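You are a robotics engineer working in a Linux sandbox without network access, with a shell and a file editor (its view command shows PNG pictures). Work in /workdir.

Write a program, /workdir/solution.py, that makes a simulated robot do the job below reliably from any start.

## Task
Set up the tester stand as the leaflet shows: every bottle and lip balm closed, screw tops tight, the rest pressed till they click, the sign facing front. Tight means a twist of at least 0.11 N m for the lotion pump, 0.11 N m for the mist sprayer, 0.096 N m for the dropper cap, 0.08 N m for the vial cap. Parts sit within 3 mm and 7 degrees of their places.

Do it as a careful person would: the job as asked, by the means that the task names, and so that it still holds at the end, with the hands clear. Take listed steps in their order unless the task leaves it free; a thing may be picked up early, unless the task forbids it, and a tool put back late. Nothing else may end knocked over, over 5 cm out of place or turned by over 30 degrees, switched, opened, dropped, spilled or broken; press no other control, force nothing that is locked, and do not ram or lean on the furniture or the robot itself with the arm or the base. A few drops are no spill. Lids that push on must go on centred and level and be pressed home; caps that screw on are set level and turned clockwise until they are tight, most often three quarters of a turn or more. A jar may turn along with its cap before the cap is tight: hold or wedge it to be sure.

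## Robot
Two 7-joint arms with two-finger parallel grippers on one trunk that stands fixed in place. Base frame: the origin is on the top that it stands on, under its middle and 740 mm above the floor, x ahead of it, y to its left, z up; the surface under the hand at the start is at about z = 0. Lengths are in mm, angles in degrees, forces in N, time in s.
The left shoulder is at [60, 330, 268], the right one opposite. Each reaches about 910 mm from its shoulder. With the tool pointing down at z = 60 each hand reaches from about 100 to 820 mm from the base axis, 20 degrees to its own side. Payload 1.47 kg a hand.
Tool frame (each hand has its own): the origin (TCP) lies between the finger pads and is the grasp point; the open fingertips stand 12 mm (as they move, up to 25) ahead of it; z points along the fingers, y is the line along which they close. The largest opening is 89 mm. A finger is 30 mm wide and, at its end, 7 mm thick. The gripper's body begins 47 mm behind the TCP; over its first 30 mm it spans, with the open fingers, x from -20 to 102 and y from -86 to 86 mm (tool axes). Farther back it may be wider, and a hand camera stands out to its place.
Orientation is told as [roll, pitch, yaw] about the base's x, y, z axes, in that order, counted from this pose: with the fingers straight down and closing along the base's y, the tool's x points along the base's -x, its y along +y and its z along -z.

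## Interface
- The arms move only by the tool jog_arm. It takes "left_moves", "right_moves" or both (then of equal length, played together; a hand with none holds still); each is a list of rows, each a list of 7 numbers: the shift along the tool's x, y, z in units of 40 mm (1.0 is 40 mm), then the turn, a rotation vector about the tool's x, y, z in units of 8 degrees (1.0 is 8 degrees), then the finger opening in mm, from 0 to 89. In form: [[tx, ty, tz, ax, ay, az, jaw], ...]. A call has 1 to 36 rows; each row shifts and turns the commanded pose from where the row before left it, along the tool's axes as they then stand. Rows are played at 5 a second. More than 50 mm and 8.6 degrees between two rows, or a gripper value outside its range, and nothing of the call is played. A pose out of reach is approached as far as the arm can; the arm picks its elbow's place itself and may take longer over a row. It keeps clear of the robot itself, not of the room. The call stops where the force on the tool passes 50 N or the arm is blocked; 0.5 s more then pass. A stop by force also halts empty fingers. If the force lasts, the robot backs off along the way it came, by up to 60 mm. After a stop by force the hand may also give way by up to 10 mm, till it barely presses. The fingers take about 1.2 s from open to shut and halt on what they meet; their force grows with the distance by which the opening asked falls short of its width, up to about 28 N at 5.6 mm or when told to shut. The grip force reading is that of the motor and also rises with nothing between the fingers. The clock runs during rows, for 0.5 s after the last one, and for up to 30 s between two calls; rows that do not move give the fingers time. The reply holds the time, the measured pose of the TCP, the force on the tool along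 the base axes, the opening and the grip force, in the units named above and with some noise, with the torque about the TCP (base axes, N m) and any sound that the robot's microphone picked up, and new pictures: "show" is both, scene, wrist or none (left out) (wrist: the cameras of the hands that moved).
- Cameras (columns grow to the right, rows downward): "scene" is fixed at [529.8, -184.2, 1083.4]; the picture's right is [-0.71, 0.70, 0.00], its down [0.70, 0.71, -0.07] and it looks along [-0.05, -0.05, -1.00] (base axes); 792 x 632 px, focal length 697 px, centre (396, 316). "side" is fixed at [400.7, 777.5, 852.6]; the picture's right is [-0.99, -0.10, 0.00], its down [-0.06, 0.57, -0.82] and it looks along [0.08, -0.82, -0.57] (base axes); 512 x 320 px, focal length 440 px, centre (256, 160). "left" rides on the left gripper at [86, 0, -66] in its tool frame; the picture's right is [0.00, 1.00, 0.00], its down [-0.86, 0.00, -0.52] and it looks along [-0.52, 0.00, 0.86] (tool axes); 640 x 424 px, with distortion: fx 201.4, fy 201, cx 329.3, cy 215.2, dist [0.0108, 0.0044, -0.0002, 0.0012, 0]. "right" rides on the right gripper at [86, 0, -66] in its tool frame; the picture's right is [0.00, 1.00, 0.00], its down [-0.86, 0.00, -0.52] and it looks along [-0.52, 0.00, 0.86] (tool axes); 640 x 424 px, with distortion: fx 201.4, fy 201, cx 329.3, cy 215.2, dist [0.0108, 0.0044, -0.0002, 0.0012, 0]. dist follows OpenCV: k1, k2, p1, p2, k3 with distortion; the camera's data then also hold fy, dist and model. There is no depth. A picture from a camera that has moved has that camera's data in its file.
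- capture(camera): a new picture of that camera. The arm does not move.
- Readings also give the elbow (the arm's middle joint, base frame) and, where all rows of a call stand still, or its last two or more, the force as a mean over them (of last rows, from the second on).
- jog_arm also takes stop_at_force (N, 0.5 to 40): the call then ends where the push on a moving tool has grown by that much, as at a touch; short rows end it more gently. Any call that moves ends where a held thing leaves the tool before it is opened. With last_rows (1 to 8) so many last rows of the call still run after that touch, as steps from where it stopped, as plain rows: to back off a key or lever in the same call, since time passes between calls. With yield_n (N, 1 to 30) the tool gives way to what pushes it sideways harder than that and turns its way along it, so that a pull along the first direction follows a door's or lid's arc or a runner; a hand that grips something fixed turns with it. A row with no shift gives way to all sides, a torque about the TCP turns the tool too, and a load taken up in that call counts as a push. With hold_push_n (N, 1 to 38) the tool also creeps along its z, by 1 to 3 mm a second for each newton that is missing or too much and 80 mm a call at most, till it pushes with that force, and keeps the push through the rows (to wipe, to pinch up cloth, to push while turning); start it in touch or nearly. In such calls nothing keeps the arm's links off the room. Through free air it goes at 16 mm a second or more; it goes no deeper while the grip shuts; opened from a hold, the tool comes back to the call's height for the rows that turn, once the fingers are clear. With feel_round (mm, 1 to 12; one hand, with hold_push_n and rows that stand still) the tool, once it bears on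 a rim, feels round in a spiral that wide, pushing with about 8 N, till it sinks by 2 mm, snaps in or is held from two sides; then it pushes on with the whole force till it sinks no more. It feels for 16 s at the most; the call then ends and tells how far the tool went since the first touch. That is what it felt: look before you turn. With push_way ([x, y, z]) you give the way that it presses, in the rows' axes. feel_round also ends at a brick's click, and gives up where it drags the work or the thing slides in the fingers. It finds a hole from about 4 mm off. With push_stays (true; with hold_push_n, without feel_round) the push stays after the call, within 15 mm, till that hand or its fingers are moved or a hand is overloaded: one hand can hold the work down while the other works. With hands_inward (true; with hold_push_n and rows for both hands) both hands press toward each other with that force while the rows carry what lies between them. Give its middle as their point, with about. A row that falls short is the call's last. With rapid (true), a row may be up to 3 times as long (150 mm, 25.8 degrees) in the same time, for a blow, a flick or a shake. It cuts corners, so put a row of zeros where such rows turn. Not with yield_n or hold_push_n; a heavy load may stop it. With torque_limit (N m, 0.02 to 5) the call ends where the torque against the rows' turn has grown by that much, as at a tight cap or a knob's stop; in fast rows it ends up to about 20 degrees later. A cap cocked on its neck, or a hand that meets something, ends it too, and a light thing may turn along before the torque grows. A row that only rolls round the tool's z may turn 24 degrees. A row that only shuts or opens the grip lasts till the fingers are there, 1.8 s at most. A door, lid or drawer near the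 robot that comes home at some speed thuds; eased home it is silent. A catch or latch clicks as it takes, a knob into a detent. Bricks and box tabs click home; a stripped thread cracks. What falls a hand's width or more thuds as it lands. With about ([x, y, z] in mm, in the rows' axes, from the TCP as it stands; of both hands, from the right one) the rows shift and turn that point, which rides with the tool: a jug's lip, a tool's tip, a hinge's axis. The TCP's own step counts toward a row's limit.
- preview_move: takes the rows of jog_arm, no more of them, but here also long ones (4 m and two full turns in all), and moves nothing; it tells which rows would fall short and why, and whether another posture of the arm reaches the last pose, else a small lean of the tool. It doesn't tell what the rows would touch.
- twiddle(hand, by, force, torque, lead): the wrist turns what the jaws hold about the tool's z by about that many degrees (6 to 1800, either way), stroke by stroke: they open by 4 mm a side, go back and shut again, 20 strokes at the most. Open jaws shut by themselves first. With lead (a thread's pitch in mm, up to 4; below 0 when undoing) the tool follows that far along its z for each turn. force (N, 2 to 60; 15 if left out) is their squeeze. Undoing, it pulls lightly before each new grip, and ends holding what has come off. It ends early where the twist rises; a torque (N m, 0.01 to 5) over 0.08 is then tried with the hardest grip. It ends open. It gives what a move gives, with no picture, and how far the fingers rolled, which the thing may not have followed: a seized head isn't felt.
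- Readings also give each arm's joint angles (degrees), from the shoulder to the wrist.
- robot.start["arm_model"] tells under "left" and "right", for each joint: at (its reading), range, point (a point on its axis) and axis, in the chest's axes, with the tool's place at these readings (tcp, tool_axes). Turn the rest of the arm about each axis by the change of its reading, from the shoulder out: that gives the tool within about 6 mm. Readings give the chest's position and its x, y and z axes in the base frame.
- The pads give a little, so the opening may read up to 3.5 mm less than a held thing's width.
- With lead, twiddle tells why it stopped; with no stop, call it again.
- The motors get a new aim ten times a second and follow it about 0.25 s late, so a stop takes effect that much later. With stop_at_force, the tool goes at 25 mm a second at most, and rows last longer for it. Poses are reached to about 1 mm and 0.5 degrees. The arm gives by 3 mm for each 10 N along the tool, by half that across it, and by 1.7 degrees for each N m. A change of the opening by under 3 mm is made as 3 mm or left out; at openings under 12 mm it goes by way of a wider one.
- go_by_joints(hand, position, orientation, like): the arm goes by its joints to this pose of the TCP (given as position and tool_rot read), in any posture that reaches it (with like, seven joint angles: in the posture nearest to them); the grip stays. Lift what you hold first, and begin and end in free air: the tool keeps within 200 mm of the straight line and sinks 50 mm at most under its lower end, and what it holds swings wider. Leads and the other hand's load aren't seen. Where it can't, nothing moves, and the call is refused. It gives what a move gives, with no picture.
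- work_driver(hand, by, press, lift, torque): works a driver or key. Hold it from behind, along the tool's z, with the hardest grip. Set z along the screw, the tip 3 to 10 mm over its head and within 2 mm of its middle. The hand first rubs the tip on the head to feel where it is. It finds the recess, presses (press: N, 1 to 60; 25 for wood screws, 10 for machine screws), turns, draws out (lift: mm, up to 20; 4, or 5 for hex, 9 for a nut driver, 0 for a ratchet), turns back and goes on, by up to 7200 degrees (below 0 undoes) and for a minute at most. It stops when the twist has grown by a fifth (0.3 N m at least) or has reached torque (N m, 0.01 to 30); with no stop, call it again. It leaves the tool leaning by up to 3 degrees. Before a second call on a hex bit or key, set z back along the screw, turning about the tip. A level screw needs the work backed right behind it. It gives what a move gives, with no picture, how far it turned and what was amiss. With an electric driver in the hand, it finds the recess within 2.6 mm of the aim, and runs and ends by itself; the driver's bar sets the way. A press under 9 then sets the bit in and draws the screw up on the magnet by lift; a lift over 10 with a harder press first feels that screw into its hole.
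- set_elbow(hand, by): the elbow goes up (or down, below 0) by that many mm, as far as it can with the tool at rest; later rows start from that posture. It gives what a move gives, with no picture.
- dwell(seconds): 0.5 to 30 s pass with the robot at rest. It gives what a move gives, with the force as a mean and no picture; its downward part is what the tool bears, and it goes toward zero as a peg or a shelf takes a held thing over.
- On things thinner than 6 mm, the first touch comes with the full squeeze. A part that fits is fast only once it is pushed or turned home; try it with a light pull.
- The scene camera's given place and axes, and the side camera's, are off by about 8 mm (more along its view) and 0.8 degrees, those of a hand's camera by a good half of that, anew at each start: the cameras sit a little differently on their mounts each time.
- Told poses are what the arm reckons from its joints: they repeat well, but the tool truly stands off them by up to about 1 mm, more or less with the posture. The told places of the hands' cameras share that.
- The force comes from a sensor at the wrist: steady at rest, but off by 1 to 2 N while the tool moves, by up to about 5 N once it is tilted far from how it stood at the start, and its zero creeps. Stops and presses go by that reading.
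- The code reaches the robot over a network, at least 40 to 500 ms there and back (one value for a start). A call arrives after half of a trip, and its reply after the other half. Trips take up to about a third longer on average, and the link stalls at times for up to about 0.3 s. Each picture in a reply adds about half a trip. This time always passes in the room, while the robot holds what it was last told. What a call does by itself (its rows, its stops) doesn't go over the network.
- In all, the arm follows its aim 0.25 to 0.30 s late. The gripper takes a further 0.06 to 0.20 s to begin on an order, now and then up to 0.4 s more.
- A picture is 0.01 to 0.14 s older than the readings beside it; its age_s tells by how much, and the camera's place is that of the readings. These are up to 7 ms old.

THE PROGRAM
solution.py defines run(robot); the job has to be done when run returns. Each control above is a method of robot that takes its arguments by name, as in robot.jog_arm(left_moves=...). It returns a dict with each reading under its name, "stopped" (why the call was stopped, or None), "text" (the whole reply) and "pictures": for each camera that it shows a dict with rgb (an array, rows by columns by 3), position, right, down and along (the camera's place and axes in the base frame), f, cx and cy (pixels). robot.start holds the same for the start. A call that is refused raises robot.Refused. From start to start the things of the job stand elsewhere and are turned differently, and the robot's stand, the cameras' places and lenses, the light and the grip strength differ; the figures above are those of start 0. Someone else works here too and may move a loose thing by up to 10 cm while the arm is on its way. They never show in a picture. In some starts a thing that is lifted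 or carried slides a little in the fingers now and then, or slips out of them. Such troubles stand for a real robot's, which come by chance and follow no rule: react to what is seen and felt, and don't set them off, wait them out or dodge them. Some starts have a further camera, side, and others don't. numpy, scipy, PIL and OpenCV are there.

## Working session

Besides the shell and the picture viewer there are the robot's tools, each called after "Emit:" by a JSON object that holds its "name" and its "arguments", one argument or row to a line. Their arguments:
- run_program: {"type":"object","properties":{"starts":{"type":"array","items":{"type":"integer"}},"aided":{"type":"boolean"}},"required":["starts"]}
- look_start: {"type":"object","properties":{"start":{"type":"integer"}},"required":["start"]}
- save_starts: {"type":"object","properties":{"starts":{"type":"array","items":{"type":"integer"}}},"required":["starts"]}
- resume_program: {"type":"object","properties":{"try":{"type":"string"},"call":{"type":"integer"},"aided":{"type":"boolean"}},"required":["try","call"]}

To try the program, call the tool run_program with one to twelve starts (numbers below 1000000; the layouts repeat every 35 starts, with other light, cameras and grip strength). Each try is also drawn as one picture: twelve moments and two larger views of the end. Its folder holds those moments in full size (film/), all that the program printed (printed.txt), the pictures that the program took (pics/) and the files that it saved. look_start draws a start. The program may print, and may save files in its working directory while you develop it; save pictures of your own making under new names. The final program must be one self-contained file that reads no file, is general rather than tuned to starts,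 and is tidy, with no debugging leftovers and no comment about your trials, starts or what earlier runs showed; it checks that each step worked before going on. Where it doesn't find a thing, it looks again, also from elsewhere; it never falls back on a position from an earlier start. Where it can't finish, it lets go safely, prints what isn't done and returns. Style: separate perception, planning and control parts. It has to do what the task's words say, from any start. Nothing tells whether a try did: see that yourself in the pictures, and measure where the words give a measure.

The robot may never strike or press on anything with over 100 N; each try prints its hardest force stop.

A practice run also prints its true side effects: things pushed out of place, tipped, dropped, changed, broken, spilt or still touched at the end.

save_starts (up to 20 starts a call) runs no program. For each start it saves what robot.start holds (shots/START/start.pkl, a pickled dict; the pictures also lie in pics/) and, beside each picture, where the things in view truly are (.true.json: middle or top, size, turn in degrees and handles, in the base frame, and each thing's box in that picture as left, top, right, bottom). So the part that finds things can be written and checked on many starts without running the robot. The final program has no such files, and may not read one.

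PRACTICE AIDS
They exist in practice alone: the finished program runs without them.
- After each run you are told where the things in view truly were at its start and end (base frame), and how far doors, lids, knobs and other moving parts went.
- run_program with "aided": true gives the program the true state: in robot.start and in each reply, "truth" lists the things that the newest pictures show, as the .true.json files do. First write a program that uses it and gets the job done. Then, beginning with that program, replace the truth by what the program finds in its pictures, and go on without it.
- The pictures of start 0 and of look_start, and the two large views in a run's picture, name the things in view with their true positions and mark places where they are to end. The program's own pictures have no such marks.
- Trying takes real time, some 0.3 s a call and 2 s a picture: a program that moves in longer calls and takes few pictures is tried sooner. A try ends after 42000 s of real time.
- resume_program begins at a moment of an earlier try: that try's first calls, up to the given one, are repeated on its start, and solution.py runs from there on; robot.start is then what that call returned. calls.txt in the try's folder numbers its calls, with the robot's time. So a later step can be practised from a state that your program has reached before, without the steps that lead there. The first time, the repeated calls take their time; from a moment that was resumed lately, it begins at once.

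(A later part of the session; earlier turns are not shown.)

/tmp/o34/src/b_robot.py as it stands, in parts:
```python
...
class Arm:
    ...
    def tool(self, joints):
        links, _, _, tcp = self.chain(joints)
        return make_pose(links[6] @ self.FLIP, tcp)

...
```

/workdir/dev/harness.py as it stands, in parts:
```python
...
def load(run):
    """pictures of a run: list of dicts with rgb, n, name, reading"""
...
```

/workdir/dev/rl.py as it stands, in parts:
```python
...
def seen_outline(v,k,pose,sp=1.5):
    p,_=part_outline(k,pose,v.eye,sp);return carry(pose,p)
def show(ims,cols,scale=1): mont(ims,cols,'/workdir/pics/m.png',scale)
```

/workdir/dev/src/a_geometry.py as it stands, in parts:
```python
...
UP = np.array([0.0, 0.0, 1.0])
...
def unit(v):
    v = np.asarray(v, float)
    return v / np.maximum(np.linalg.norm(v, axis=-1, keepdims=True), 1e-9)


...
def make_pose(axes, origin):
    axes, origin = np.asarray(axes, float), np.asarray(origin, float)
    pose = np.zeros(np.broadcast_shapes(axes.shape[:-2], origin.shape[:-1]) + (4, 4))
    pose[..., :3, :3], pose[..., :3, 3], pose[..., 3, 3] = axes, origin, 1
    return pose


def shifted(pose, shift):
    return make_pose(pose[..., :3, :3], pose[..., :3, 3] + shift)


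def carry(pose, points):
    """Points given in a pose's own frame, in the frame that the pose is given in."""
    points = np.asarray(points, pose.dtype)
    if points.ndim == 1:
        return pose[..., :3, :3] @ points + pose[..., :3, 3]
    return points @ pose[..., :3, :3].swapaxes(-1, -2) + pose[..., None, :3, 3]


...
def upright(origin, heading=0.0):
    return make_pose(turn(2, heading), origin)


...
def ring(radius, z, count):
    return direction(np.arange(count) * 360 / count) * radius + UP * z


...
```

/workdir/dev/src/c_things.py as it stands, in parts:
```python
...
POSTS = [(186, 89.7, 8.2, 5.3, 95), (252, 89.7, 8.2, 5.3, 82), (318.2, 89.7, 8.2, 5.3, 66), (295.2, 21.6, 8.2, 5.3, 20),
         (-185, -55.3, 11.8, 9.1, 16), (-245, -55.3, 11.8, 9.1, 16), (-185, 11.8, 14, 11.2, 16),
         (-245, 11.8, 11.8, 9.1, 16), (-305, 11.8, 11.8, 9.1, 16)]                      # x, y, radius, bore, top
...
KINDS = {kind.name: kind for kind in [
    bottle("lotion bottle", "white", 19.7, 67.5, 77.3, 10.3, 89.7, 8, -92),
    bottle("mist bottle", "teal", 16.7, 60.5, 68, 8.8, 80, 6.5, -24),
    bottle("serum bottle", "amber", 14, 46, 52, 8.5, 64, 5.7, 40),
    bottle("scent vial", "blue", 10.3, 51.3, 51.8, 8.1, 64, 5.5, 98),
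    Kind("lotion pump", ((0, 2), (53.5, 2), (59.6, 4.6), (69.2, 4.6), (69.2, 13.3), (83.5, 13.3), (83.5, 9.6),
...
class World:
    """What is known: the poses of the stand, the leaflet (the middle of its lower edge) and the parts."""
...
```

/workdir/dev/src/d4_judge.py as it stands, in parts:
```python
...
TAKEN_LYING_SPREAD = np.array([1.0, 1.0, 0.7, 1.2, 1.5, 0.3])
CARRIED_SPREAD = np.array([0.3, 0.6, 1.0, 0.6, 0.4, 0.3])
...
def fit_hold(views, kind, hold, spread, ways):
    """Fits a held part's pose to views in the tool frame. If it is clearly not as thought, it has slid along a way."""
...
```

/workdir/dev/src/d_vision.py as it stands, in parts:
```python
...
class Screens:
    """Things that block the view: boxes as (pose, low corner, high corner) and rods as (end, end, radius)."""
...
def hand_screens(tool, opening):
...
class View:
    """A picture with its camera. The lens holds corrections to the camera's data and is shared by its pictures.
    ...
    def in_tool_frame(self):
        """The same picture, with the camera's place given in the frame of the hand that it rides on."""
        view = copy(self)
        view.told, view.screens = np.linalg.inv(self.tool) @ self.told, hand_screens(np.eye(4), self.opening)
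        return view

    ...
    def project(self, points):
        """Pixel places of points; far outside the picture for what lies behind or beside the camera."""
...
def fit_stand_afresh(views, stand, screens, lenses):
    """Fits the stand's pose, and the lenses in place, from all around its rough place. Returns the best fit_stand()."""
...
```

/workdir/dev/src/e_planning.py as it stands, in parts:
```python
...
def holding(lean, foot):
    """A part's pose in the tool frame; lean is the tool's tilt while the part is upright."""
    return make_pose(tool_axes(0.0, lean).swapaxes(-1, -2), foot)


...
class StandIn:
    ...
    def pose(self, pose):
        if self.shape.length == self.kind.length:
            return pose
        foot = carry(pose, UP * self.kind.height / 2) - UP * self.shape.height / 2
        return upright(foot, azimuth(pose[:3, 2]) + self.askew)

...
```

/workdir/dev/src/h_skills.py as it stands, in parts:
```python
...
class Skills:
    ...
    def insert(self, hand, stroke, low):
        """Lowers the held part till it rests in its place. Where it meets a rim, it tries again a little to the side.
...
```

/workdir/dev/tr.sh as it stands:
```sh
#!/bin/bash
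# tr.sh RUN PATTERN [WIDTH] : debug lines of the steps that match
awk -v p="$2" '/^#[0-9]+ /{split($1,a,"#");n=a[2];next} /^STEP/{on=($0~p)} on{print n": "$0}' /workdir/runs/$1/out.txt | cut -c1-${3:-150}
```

```bash
cd /workdir/dev; cat > /tmp/p55.py <<'EOF'
import sys; sys.path.insert(0,'/workdir/dev')
from harness import *
from i_job import *
import json
S=upright(np.array([516.5,-332.3,0]),135.)
for n in (672,698,724,748,773,801,828,851):
    j=json.load(open(f'/workdir/runs/038_start55/pics/{n}_right.json'));r,dn,a=(np.array(j[k]) for k in('right','down','along'))
    c,s=np.cos(np.radians(31)),np.sin(np.radians(31));x=-c*dn-s*a;z=-s*dn+c*a;T=make_pose(np.c_[x,r,z],np.array(j['position'])-86*x+66*z)
    print(n,'tcp',carry(np.linalg.inv(S),T[:3,3]))
    for drop in (24,):
        L=shifted(T,-UP*drop)
        for u,v,rad,_,top in POSTS[:3]:
            rim=carry(np.linalg.inv(L)@S,ring(rad,top,36)+[u,v,0]);i=np.abs(rim[:,0]).argmin();k=np.abs(rim[:,0]).argmax()
            print('   post',u,'nearest rim point',rim[i],'far',rim[k])
EOF
python /tmp/p55.py; grep -n "def block" -A10 src/a_geometry.py; sed -n 1,30p tbody.py | cut -c1-200
```

```text
672 tcp [210.8  89.6  64.5]
   post 186 nearest rim point [-25.6  -3.8 -50.8] far [-41.8  -3.2 -47.9]
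   post 252 nearest rim point [ 24.9   5.9 -46.6] far [ 41.    5.3 -49.5]
   post 318.2 nearest rim point [ 92.2  15.  -42.4] far [108.3  14.4 -45.3]
698 tcp [209.7  89.9  65.4]
   post 186 nearest rim point [ 24.2   3.2 -50.3] far [ 40.3   2.5 -47.5]
   post 252 nearest rim point [-26.3  -6.3 -45.8] far [-42.5  -5.6 -48.5]
   post 318.2 nearest rim point [-93.7 -15.  -41.1] far [-109.9  -14.3  -43.9]
724 tcp [212.1  89.6  65.2]
   post 186 nearest rim point [-26.9  -4.1 -49.8] far [-43.   -3.5 -46.9]
   post 252 nearest rim point [ 23.7   5.6 -45.7] far [ 39.8   4.9 -48.6]
   post 318.2 nearest rim point [ 91.   14.6 -41.5] far [107.2  14.  -44.4]
748 tcp [211.6  91.   65.3]
   post 186 nearest rim point [ 26.1   2.5 -50. ] far [ 42.2   1.7 -47.3]
   post 252 nearest rim point [-24.5  -6.5 -45.4] far [-40.6  -5.7 -48.2]
   post 318.2 nearest rim point [-91.9 -14.8 -40.7] far [-108.1  -13.9  -43.4]
773 tcp [206.7  89.7  66.1]
   post 186 nearest rim point [-25.6  -3.2 -47.9] far [-41.4  -2.5 -43.6]
   post 252 nearest rim point [ 25.1   6.1 -48.1] far [ 41.    5.4 -52.3]
   post 318.2 nearest rim point [ 92.7  14.7 -49.7] far [108.5  14.  -54. ]
801 tcp [206.7  90.8  66.1]
   post 186 nearest rim point [ 25.8   2.1 -47.8] far [ 41.7   1.3 -43.6]
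   post 252 nearest rim point [-24.9  -7.1 -48.1] far [-40.7  -6.4 -52.3]
   post 318.2 nearest rim point [-92.5 -15.6 -49.7] far [-108.3  -14.8  -54. ]
828 tcp [209.3  91.   64.8]
   post 186 nearest rim point [ 24.    2.2 -50.9] far [ 40.2   1.5 -48.1]
   post 252 nearest rim point [-26.6  -7.  -46.3] far [-42.7  -6.2 -49.1]
   post 318.2 nearest rim point [-94.  -15.4 -41.6] far [-110.1  -14.6  -44.3]
851 tcp [213.7  91.   65.4]
   post 186 nearest rim point [ 23.9   2.7 -51.7] far [ 40.3   1.9 -50.3]
   post 252 nearest rim point [-26.1  -6.4 -43. ] far [-42.4  -5.6 -44.3]
   post 318.2 nearest rim point [-92.9 -14.7 -32.6] far [-109.2  -13.9  -34. ]
118:def block(near, far, spacing):
119-    """Points on the surface of a block between two level rectangles, each (x0, x1, y0, y1, z)."""
120-    near, far = np.array(near, float), np.array(far, float)
121-    size = [max(r[1] - r[0] for r in (near, far)), max(r[3] - r[2] for r in (near, far)), np.abs(far - near).max()]
122-    a, b, c = np.meshgrid(*[steps(0, 1, spacing / max(s, 1e-6)) for s in size], indexing="ij")
123-    skin = (a % 1 == 0) | (b % 1 == 0) | (c % 1 == 0)
124-    a, b, r = a[skin], b[skin], near + c[skin, None] * (far - near)
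125-    return np.c_[r[:, 0] + a * (r[:, 1] - r[:, 0]), r[:, 2] + b * (r[:, 3] - r[:, 2]), r[:, 4]]
126-
127-
128-def box(x0, x1, y0, y1, z0, z1, spacing):
from rl import *
import glob
arm=Arm('right')
def seg(b):  # distance to the column (axis from z=0 to the shoulder)
    return np.sqrt((b[...,0]-60)**2+(b[...,1]+330)**2+np.maximum(b[...,2]-268,0)**2)
def rep(q,tag):
    b=arm.balls(np.array(q,float));print(tag,np.round(q).astype(int),seg(b)[13:].round().astype(int),b[19:,2].round().astype(int))
R=Run('034_start26')
for n in (561,591,706):r=R.P[n]['reading'];rep(r['right_joint angles'],f"BAD {n}")
R=Run('033_start15')
for n in (607,612): r=R.P[n]['reading'];rep(r['right_joint angles'],f"{n}")
rows=[]
for d in sorted(glob.glob('/workdir/runs/03[1-4]_start*')):
    try: R=Run(d.split('/')[-1]+'')
    except Exception as e: continue
    for n in R.ns:
        q=np.array(R.P[n]['reading']['right_joint angles']);b=arm.balls(q);s=seg(b)[16:]
        if s.min()<135: rows.append((s.min(),d[-11:],n,q))
for s,d,n,q in sorted(rows,key=lambda r:r[0])[:45]:
    if '034_start26' not in d or not 551<n<740: rep(q,f'{d} {n}')
```

```bash
cd /workdir/dev; ls -d ../runs/*_start20 ../runs/*_start19; for r in $(ls -d ../runs/03*_start20); do ./tr.sh $(basename $r) "slim" 150 | head -24; done; for r in $(ls -d ../runs/03*_start19); do ./tr.sh $(basename $r) "roller" 150 | head -30; done; cat dryjob.py | cut -c1-240; ls worlds
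```

```text
../runs/020_start20
../runs/033_start19
../runs/033_start20
642: STEP slim cover
651: LOCATE slim cover set() [205.8  90.5  18.7] [-0.1  0.5 -0. ] h53 t90
651: PLAN slim cover 30.6 right span32 [-5.8 13.  19.8] (-187, 20, 44, 22.6) (-60, 20, 50, 1.4)
657: SIGHT slim cover 0.63 0.63 n27 d1.06 [ 0.7 -0.2 -0. ]
659: SIGHT slim cover 0.75 0.84 n37 d0.48 [-0.4  0.1 -0. ]
686: LOCATE slim cover set() [ -26.2 -133.1   18.4] [-0.3 -4.9 -0.4] h167 t90
686: PLAN slim cover 6.4 right span22 [-19.    0.   25.5] (32, -15, 40, 1.9) (-235, 75, 40, 1.2)
689: SIGHT slim cover 0.60 0.61 n92 d0.55 [-0.8 -0.2  0. ]
691: SIGHT slim cover 0.68 0.75 n101 d0.55 [-0.1  0.1 -0. ]
696: HOLD 0.91 n77 d0.72 [0.1 1.  0.2] 0.7
700: HOLD 0.85 n79 d0.62 [-3.5 -0.   1.2] 0.3
704: HOLD 0.88 n146 d0.53 [ 1.4 -0.3 -0.2] 0.2
704: WAYUP 0.51379323
704: SEATED mist sprayer 0.75 n274 d0.40 [ 0.4 -0.5  0.1] [-24.5  15.   42.7]
707: INSERT slim cover gap 4.9 foot 122.7 [ 0.7 -0.1]
710: SEATED slim cover 0.71 n147 d0.43 [-0.4 -0.5  0.1] [-24.5  15.6 117.8]
715: SEATED slim cover 0.84 n150 d0.48 [-0.5  0.4 -0. ] [-23.9  15.7 117.8]
722: PRESS slim cover first 1.0 last 0.0 top 144.6 1
421: STEP roller insert
429: LOCATE roller insert set() [289.4  78.6  15.5] [ 1.1  0.5 -0.2] h-99 t90
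429: PLAN roller insert 23.2 right span23 [  9.3 -10.1  20.5] (-159, 0, 41, 9.8) (-60, 0, 41, 1.4)
435: SIGHT roller insert 0.92 0.90 n58 d0.46 [0.1 0.2 0. ]
437: SIGHT roller insert 0.87 0.86 n86 d0.44 [ 0.  -0.4 -0. ]
462: LOCATE roller insert set() [215.2 -35.5  15.6] [0.3 0.5 0.1] h-0 t90
462: PLAN roller insert 8.8 right span15 [-23.2   0.   20.5] (-135, 0, 33, 0.5) (-245, 90, 33, 3.4)
465: SIGHT roller insert 0.83 0.83 n70 d0.52 [ 0.5 -0.1 -0. ]
467: SIGHT roller insert 0.87 0.94 n82 d0.51 [ 0.   0.1 -0. ]
472: HOLD 0.94 n71 d0.77 [-0.2 -0.1 -0.3] 0.5
475: HOLD 0.99 n74 d0.46 [-1.2  0.2 -0.1] 0.1
479: HOLD 0.99 n143 d0.45 [ 0.4 -0.1  0.1] 0.1
479: WAYUP False
479: SEATED scent vial 0.90 n168 d0.44 [ 0.2 -0.2  0. ] [97.9 17.1 34. ]
482: INSERT roller insert gap 0.3 foot 91.1 [-0.3 -0.2]
485: SEATED roller insert 0.87 n158 d0.45 [ 0.2 -0.3  0. ] [97.6 17.2 91.3]
490: SEATED roller insert 0.87 n159 d0.48 [-0.1  0.9  0. ] [98.3 16.6 91.3]
498: PRESS roller insert first 0.2 last -0.8 top 111.0 1
"""Development only: python dryjob.py seed layouts... plans whole jobs on made-up headings."""
from harness import *
from i_job import *
from dry import Fake
import collections
NAMES={'header sign':'sign','wide clear cover':'wide cover','slim clear cover':'slim cover'}
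def layout(i,seed):
    rng=np.random.default_rng(1000*seed+i);T=json.load(open(f'/workdir/shots/{i}/pics/000_scene.true.json'))['things']
    for c in('left','right','side'):
        f=f'/workdir/shots/{i}/pics/000_{c}.true.json'
        if os.path.exists(f): T+=[t for t in json.load(open(f))['things'] if all(np.linalg.norm(np.array(t['centre'])-u['centre'])>8 for u in T)]
    st=upright([480.4,-296.9,0] if i in(1,14,25,31) else [515.5,-332,0],135);w=World(st,st@upright([30,231,0],-2.5));tubes=[f'{c} tube' for c in COLOURS];rng.shuffle(tubes)
    w.parts['sign']=st@upright([0,119.5,8]);inv=np.linalg.inv(st)
    def clear(n,pose,gap):
        sk=carry(pose,KINDS[n].skin(5));loc=carry(inv,sk)
        if (outside(loc,(-130,130,-75,75))<gap).any() or any((np.hypot(loc[:,0]-x,loc[:,1]-y)<r+gap).any() for x,y,r,*_ in POSTS): return False
        return all(nearest(sk[:,:2],carry(p,KINDS[m].skin(5))[:,:2])>gap for m,p in w.parts.items())
    later=[]
    for t in T:
        n=NAMES.get(t['name'],t['name']);n=tubes.pop() if n=='lip balm tube' and tubes else n
        if n not in KINDS or n=='sign': continue
        k=KINDS[n];c=np.array(t['centre'],float)
        if t['tilt']<10: w.parts[n]=upright([c[0],c[1],c[2]-k.height/2])
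        elif t['tilt']>170: w.parts[n]=along(c+UP*k.height/2,-UP)
        else: later.append((n,c,t['tilt']))
    for n,c,tilt in later:
        for j in range(60):
            a=direction(rng.uniform(0,360),90-tilt);pose=along(c-a*KINDS[n].height/2,a)
            if clear(n,pose,8-j/6): break
        w.parts[n]=pose
    for n in KINDS:
        while n not in w.parts:
            k=KINDS[n];u=np.array([rng.uniform(164,400) if k.on else rng.uniform(-340,100),rng.uniform(-160,175 if k.on else 100),0]);p=carry(st,u);p[2]=w.ground(p)
            a=direction(rng.uniform(0,360));pose=upright(p) if k.stands and n not in('vial cap','slim cover') else along(p+UP*k.width/2-a*k.middle,a)
            if abs(outside(u,MAT))>12 and clear(n,pose,10): w.parts[n]=pose
    return w
class DrySkills(Skills):
    def tip_in(s,hand,low): hand.glide(low)
    def sight(s,*a): pass
    def measure_seated(s,*a): return True
    def measure_hold(s,*a): pass
    def in_hand(s,*a): pass
    def check_grip(s,*a): pass
    def check_way_up(s,*a): pass
    def measure_stand(s,*a): pass
    def insert(s,hand,stroke,low): hand.move(low)
    def lay_down(s,hand,stroke,pose):
        n=hand.held.name;Skills.lay_down(s,hand,stroke,pose);s.world.parts[n]=pose
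    def screw(s,hand,name):
        st,arc=plan_turning(hand.arm,s.rig.room(hand,handled=name),KINDS[name],s.world.parts[name],hand.joints);s.come_over(hand,name,st);hand.rise();s.mark_closed(name);print('ARC',name,arc,round(st.cost,1))
    def press(s,hand,name):
        st=plan_pressing(hand.arm,s.rig.room(hand,[name]),KINDS[name],s.world.parts[name],hand.joints);s.come_over(hand,name,st);hand.rise();s.mark_closed(name)
FELT=next(i+1 for i,l in enumerate(open('/workdir/dev/src/h_skills.py')) if 'KINDS[felt].width' in l)
def dryjob(w,only=None):
    robot=Fake({'left':np.array([51.1,-4.4,4.1,99.1,.4,85.3,-124.9]),'right':np.array([-72.5,-22.3,44.2,121.2,15.8,75.7,145.5])})
    Hand.grips=lambda s,k:(s.robot.w.__setitem__(s.side,k),s.reading.__setitem__(s.side+'_grip_width',k),s.held or not any(k==KINDS[c].width for c in COVERS) or sys._getframe(1).f_lineno!=FELT)[2]
    job=Job(robot);job.rig.world=w;job.skills=DrySkills(job.rig,job.scout);job.rig.view=lambda c:None;job.scout.find=lambda *a:None;job.TRIES=2
    job.rig.park(job.rig.left)
    if not only:
        for n in list(w.parts):
            if room_to_roll(w,n)<job.ROLL: job.secure(n)
    for n in KINDS:
        if only and n not in only and n not in w.closed:
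            if list(KINDS).index(n)<max(map(list(KINDS).index,only)): w.parts[n]=w.home(n);w.seated.add(n);w.closed.add(n)
            continue
        job.do_step(n)
    return job
if __name__=='__main__':
    import io,contextlib
    for i in sys.argv[2:]:
        w=layout(int(i),int(sys.argv[1]));t=time.process_time();buf=io.StringIO();p0=dict(w.parts)
        with contextlib.redirect_stdout(buf): job=dryjob(w)
        L=buf.getvalue().split('\n');open(f'/tmp/dry{i}.txt','w').write(buf.getvalue())
        plans=collections.Counter(re.match(r'PLAN (\D+) ',l).group(1) for l in L if l.startswith('PLAN'))
        dear=[re.match(r'PLAN (\D+ [\d.]+)',l).group(1) for l in L if l.startswith('PLAN') and float(re.match(r'PLAN \D+ ([\d.]+)',l).group(1))>20]
        print(i,f'{time.process_time()-t:.0f}s','undone',[n for n in KINDS if n not in w.closed],'staged',[n for n,c in plans.items() if c>1],'dear',dear,dict(collections.Counter(l[:70 if l[0]!="!" else 3] for l in L if l.startswith(('Troub
0.pkl
1.pkl
10.pkl
11.pkl
12.pkl
13.pkl
2.pkl
3.pkl
4.pkl
5.pkl
6.pkl
7.pkl
8.pkl
9.pkl
h23_cap.pkl
h26_cap.pkl
h26_slim.pkl
hard0_b.pkl
hard0_drop.pkl
hard0_loti.pkl
hard10_b.pkl
hard1_purp.pkl
hard2_slim.pkl
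hard3_roll.pkl
hard5_drop.pkl
```

```bash
cd /workdir/dev; cat > fr.py <<'EOF'
"""Development only: views of a final-build run, with tool poses from the cameras' data."""
from rl import *
import glob
class Final:
    def __init__(s,run):
        s.dir=sorted(glob.glob(f'/workdir/runs/{run}*'))[0];s.lens={c:np.zeros(10) for c in('left','right')}
        s.files={int(f.split('/')[-1].split('_')[0]):f for f in glob.glob(s.dir+'/pics/*.json')};s.ns=sorted(n for n in s.files if n)
    def view(s,n,width):
        f=s.files[n];p=json.load(open(f));p['rgb']=cv2.imread(f[:-4]+'png')[:,:,::-1].copy();name=f.split('_')[-1][:-5]
        r,dn,a=(np.array(p[k]) for k in('right','down','along'));c,sn=np.cos(np.radians(31.1)),np.sin(np.radians(31.1))
        x=-c*dn-sn*a;z=-sn*dn+c*a;T=make_pose(np.c_[x,r,z],np.array(p['position'])-86*x+66*z)
        return View(p,s.lens[name],hand_screens(T,width),T,width)
EOF
cat > /tmp/r54.py <<'EOF'
import sys; sys.path.insert(0,'/workdir/dev')
from fr import *
F=Final('038_start54');S=upright(np.array([516.,-332.5,0]),135.)
vs=[F.view(n,89.) for n in F.ns[:12]];print(F.ns[:12])
w=World(S);S,share=fit_stand_afresh(vs,S,Screens(),[F.lens['left'],F.lens['right']]);print(share,S[:3,3],F.lens['right'])
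pickle.dump((S,F.lens),open('/tmp/r54.pkl','wb'))
k=KINDS['roller insert'];hold=holding(90,np.array([-23.2+0,0,20.5]));print(hold)
ims=[]
for n,sp in ((524,TAKEN_LYING_SPREAD),(528,CARRIED_SPREAD),(530,CARRIED_SPREAD),(532,CARRIED_SPREAD),(536,CARRIED_SPREAD)):
    v=F.view(n,15.);t=v.in_tool_frame();down=unit(-UP@v.tool[:3,:3]*[1,0,1])
    ways=[down,hold[:3,2],-hold[:3,2]] if n==524 else [down,unit(down+prev),prev];prev=down
    fit=fit_hold([t],k,hold,sp,ways);import d4_judge
    print(n,f'{fit.near:.2f} {fit.share:.2f} n{fit.count}',carry(fit.pose,UP*k.middle),fit.pose[:3,3],f'lean {np.degrees(np.arctan2(fit.pose[0,2],-fit.pose[2,2])):.1f}')
    hold=fit.pose
    im=np.ascontiguousarray(v.rgb[:,:,::-1]);Z=8;x0,y0=290,235;im=cv2.resize(im[y0:y0+80,x0:x0+80],None,fx=Z//2,fy=Z//2,interpolation=cv2.INTER_CUBIC);im2=im.copy()
    for p in t.project(seen_outline(t,k,hold)): cv2.circle(im2,tuple(((p-[x0,y0]+.5)*Z/2).astype(int)),1,(0,0,255),-1)
    ims.append(np.vstack([im,im2]))
show(ims,5)
EOF
python /tmp/r54.py
```

```text
[2, 5, 7, 12, 15, 17, 20, 22, 25, 27, 31, 35]
0.7959464777646595 [ 515.7 -333.3   -0.4] [-0.2  0.   2.  -0.4  0.3  0.3 -0.6 -0.  -0.9 -0.2]
[[  0.    0.    1.  -23.2]
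 [  0.   -1.    0.    0. ]
 [  1.    0.   -0.   20.5]
 [  0.    0.    0.    1. ]]
524 0.96 0.94 n77 [-11.8  -0.   20.9] [-23.1   0.   21. ] lean 89.6
528 0.86 0.77 n77 [-11.9  -0.1  23.3] [-23.2  -0.   23.4] lean 89.7
530 0.92 0.84 n76 [-11.7   0.   23.3] [-23.    0.   23.4] lean 89.7
532 0.92 0.71 n77 [-11.9  -0.   23.3] [-23.1   0.   23.3] lean 89.7
536 0.92 0.82 n77 [-11.8  -0.   23.3] [-23.1   0.   23.3] lean 89.7
```

View /workdir/pics/m.png

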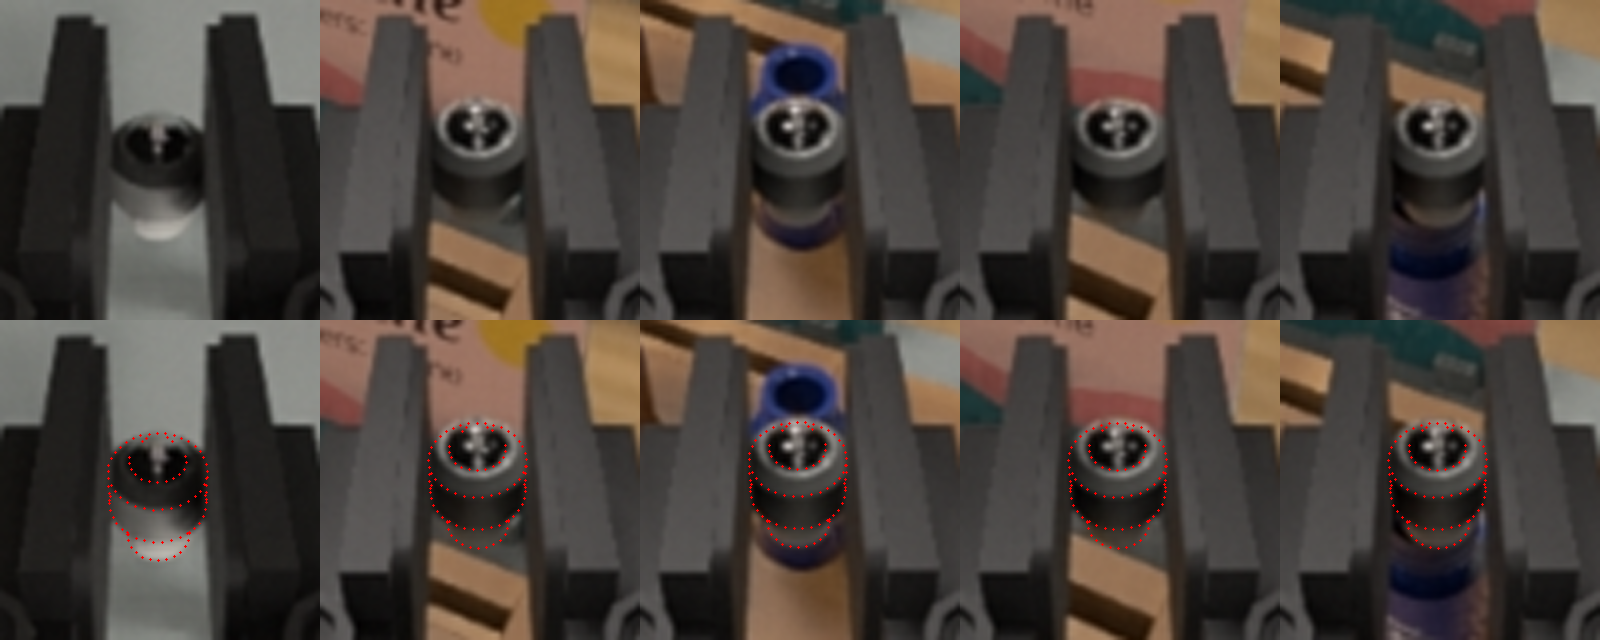

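```bash
cd /workdir/dev; ls src; wc -l src/*.py; ls /workdir/runs | tail -15
```

```text
__pycache__
a_geometry.py
b_robot.py
c_things.py
d2_parts.py
d3_search.py
d4_judge.py
d_vision.py
e_planning.py
f_control.py
g_scout.py
h_skills.py
i_job.py
   164 src/a_geometry.py
   126 src/b_robot.py
   208 src/c_things.py
   101 src/d2_parts.py
   370 src/d3_search.py
   266 src/d4_judge.py
   412 src/d_vision.py
   690 src/e_planning.py
   225 src/f_control.py
   157 src/g_scout.py
   404 src/h_skills.py
   166 src/i_job.py
  3289 total
036_start45
036_start46
036_start48
036_start52
037_start44
038_start47
038_start49
038_start50
038_start51
038_start53
038_start54
038_start55
038_start56
038_start57
038_start59
```

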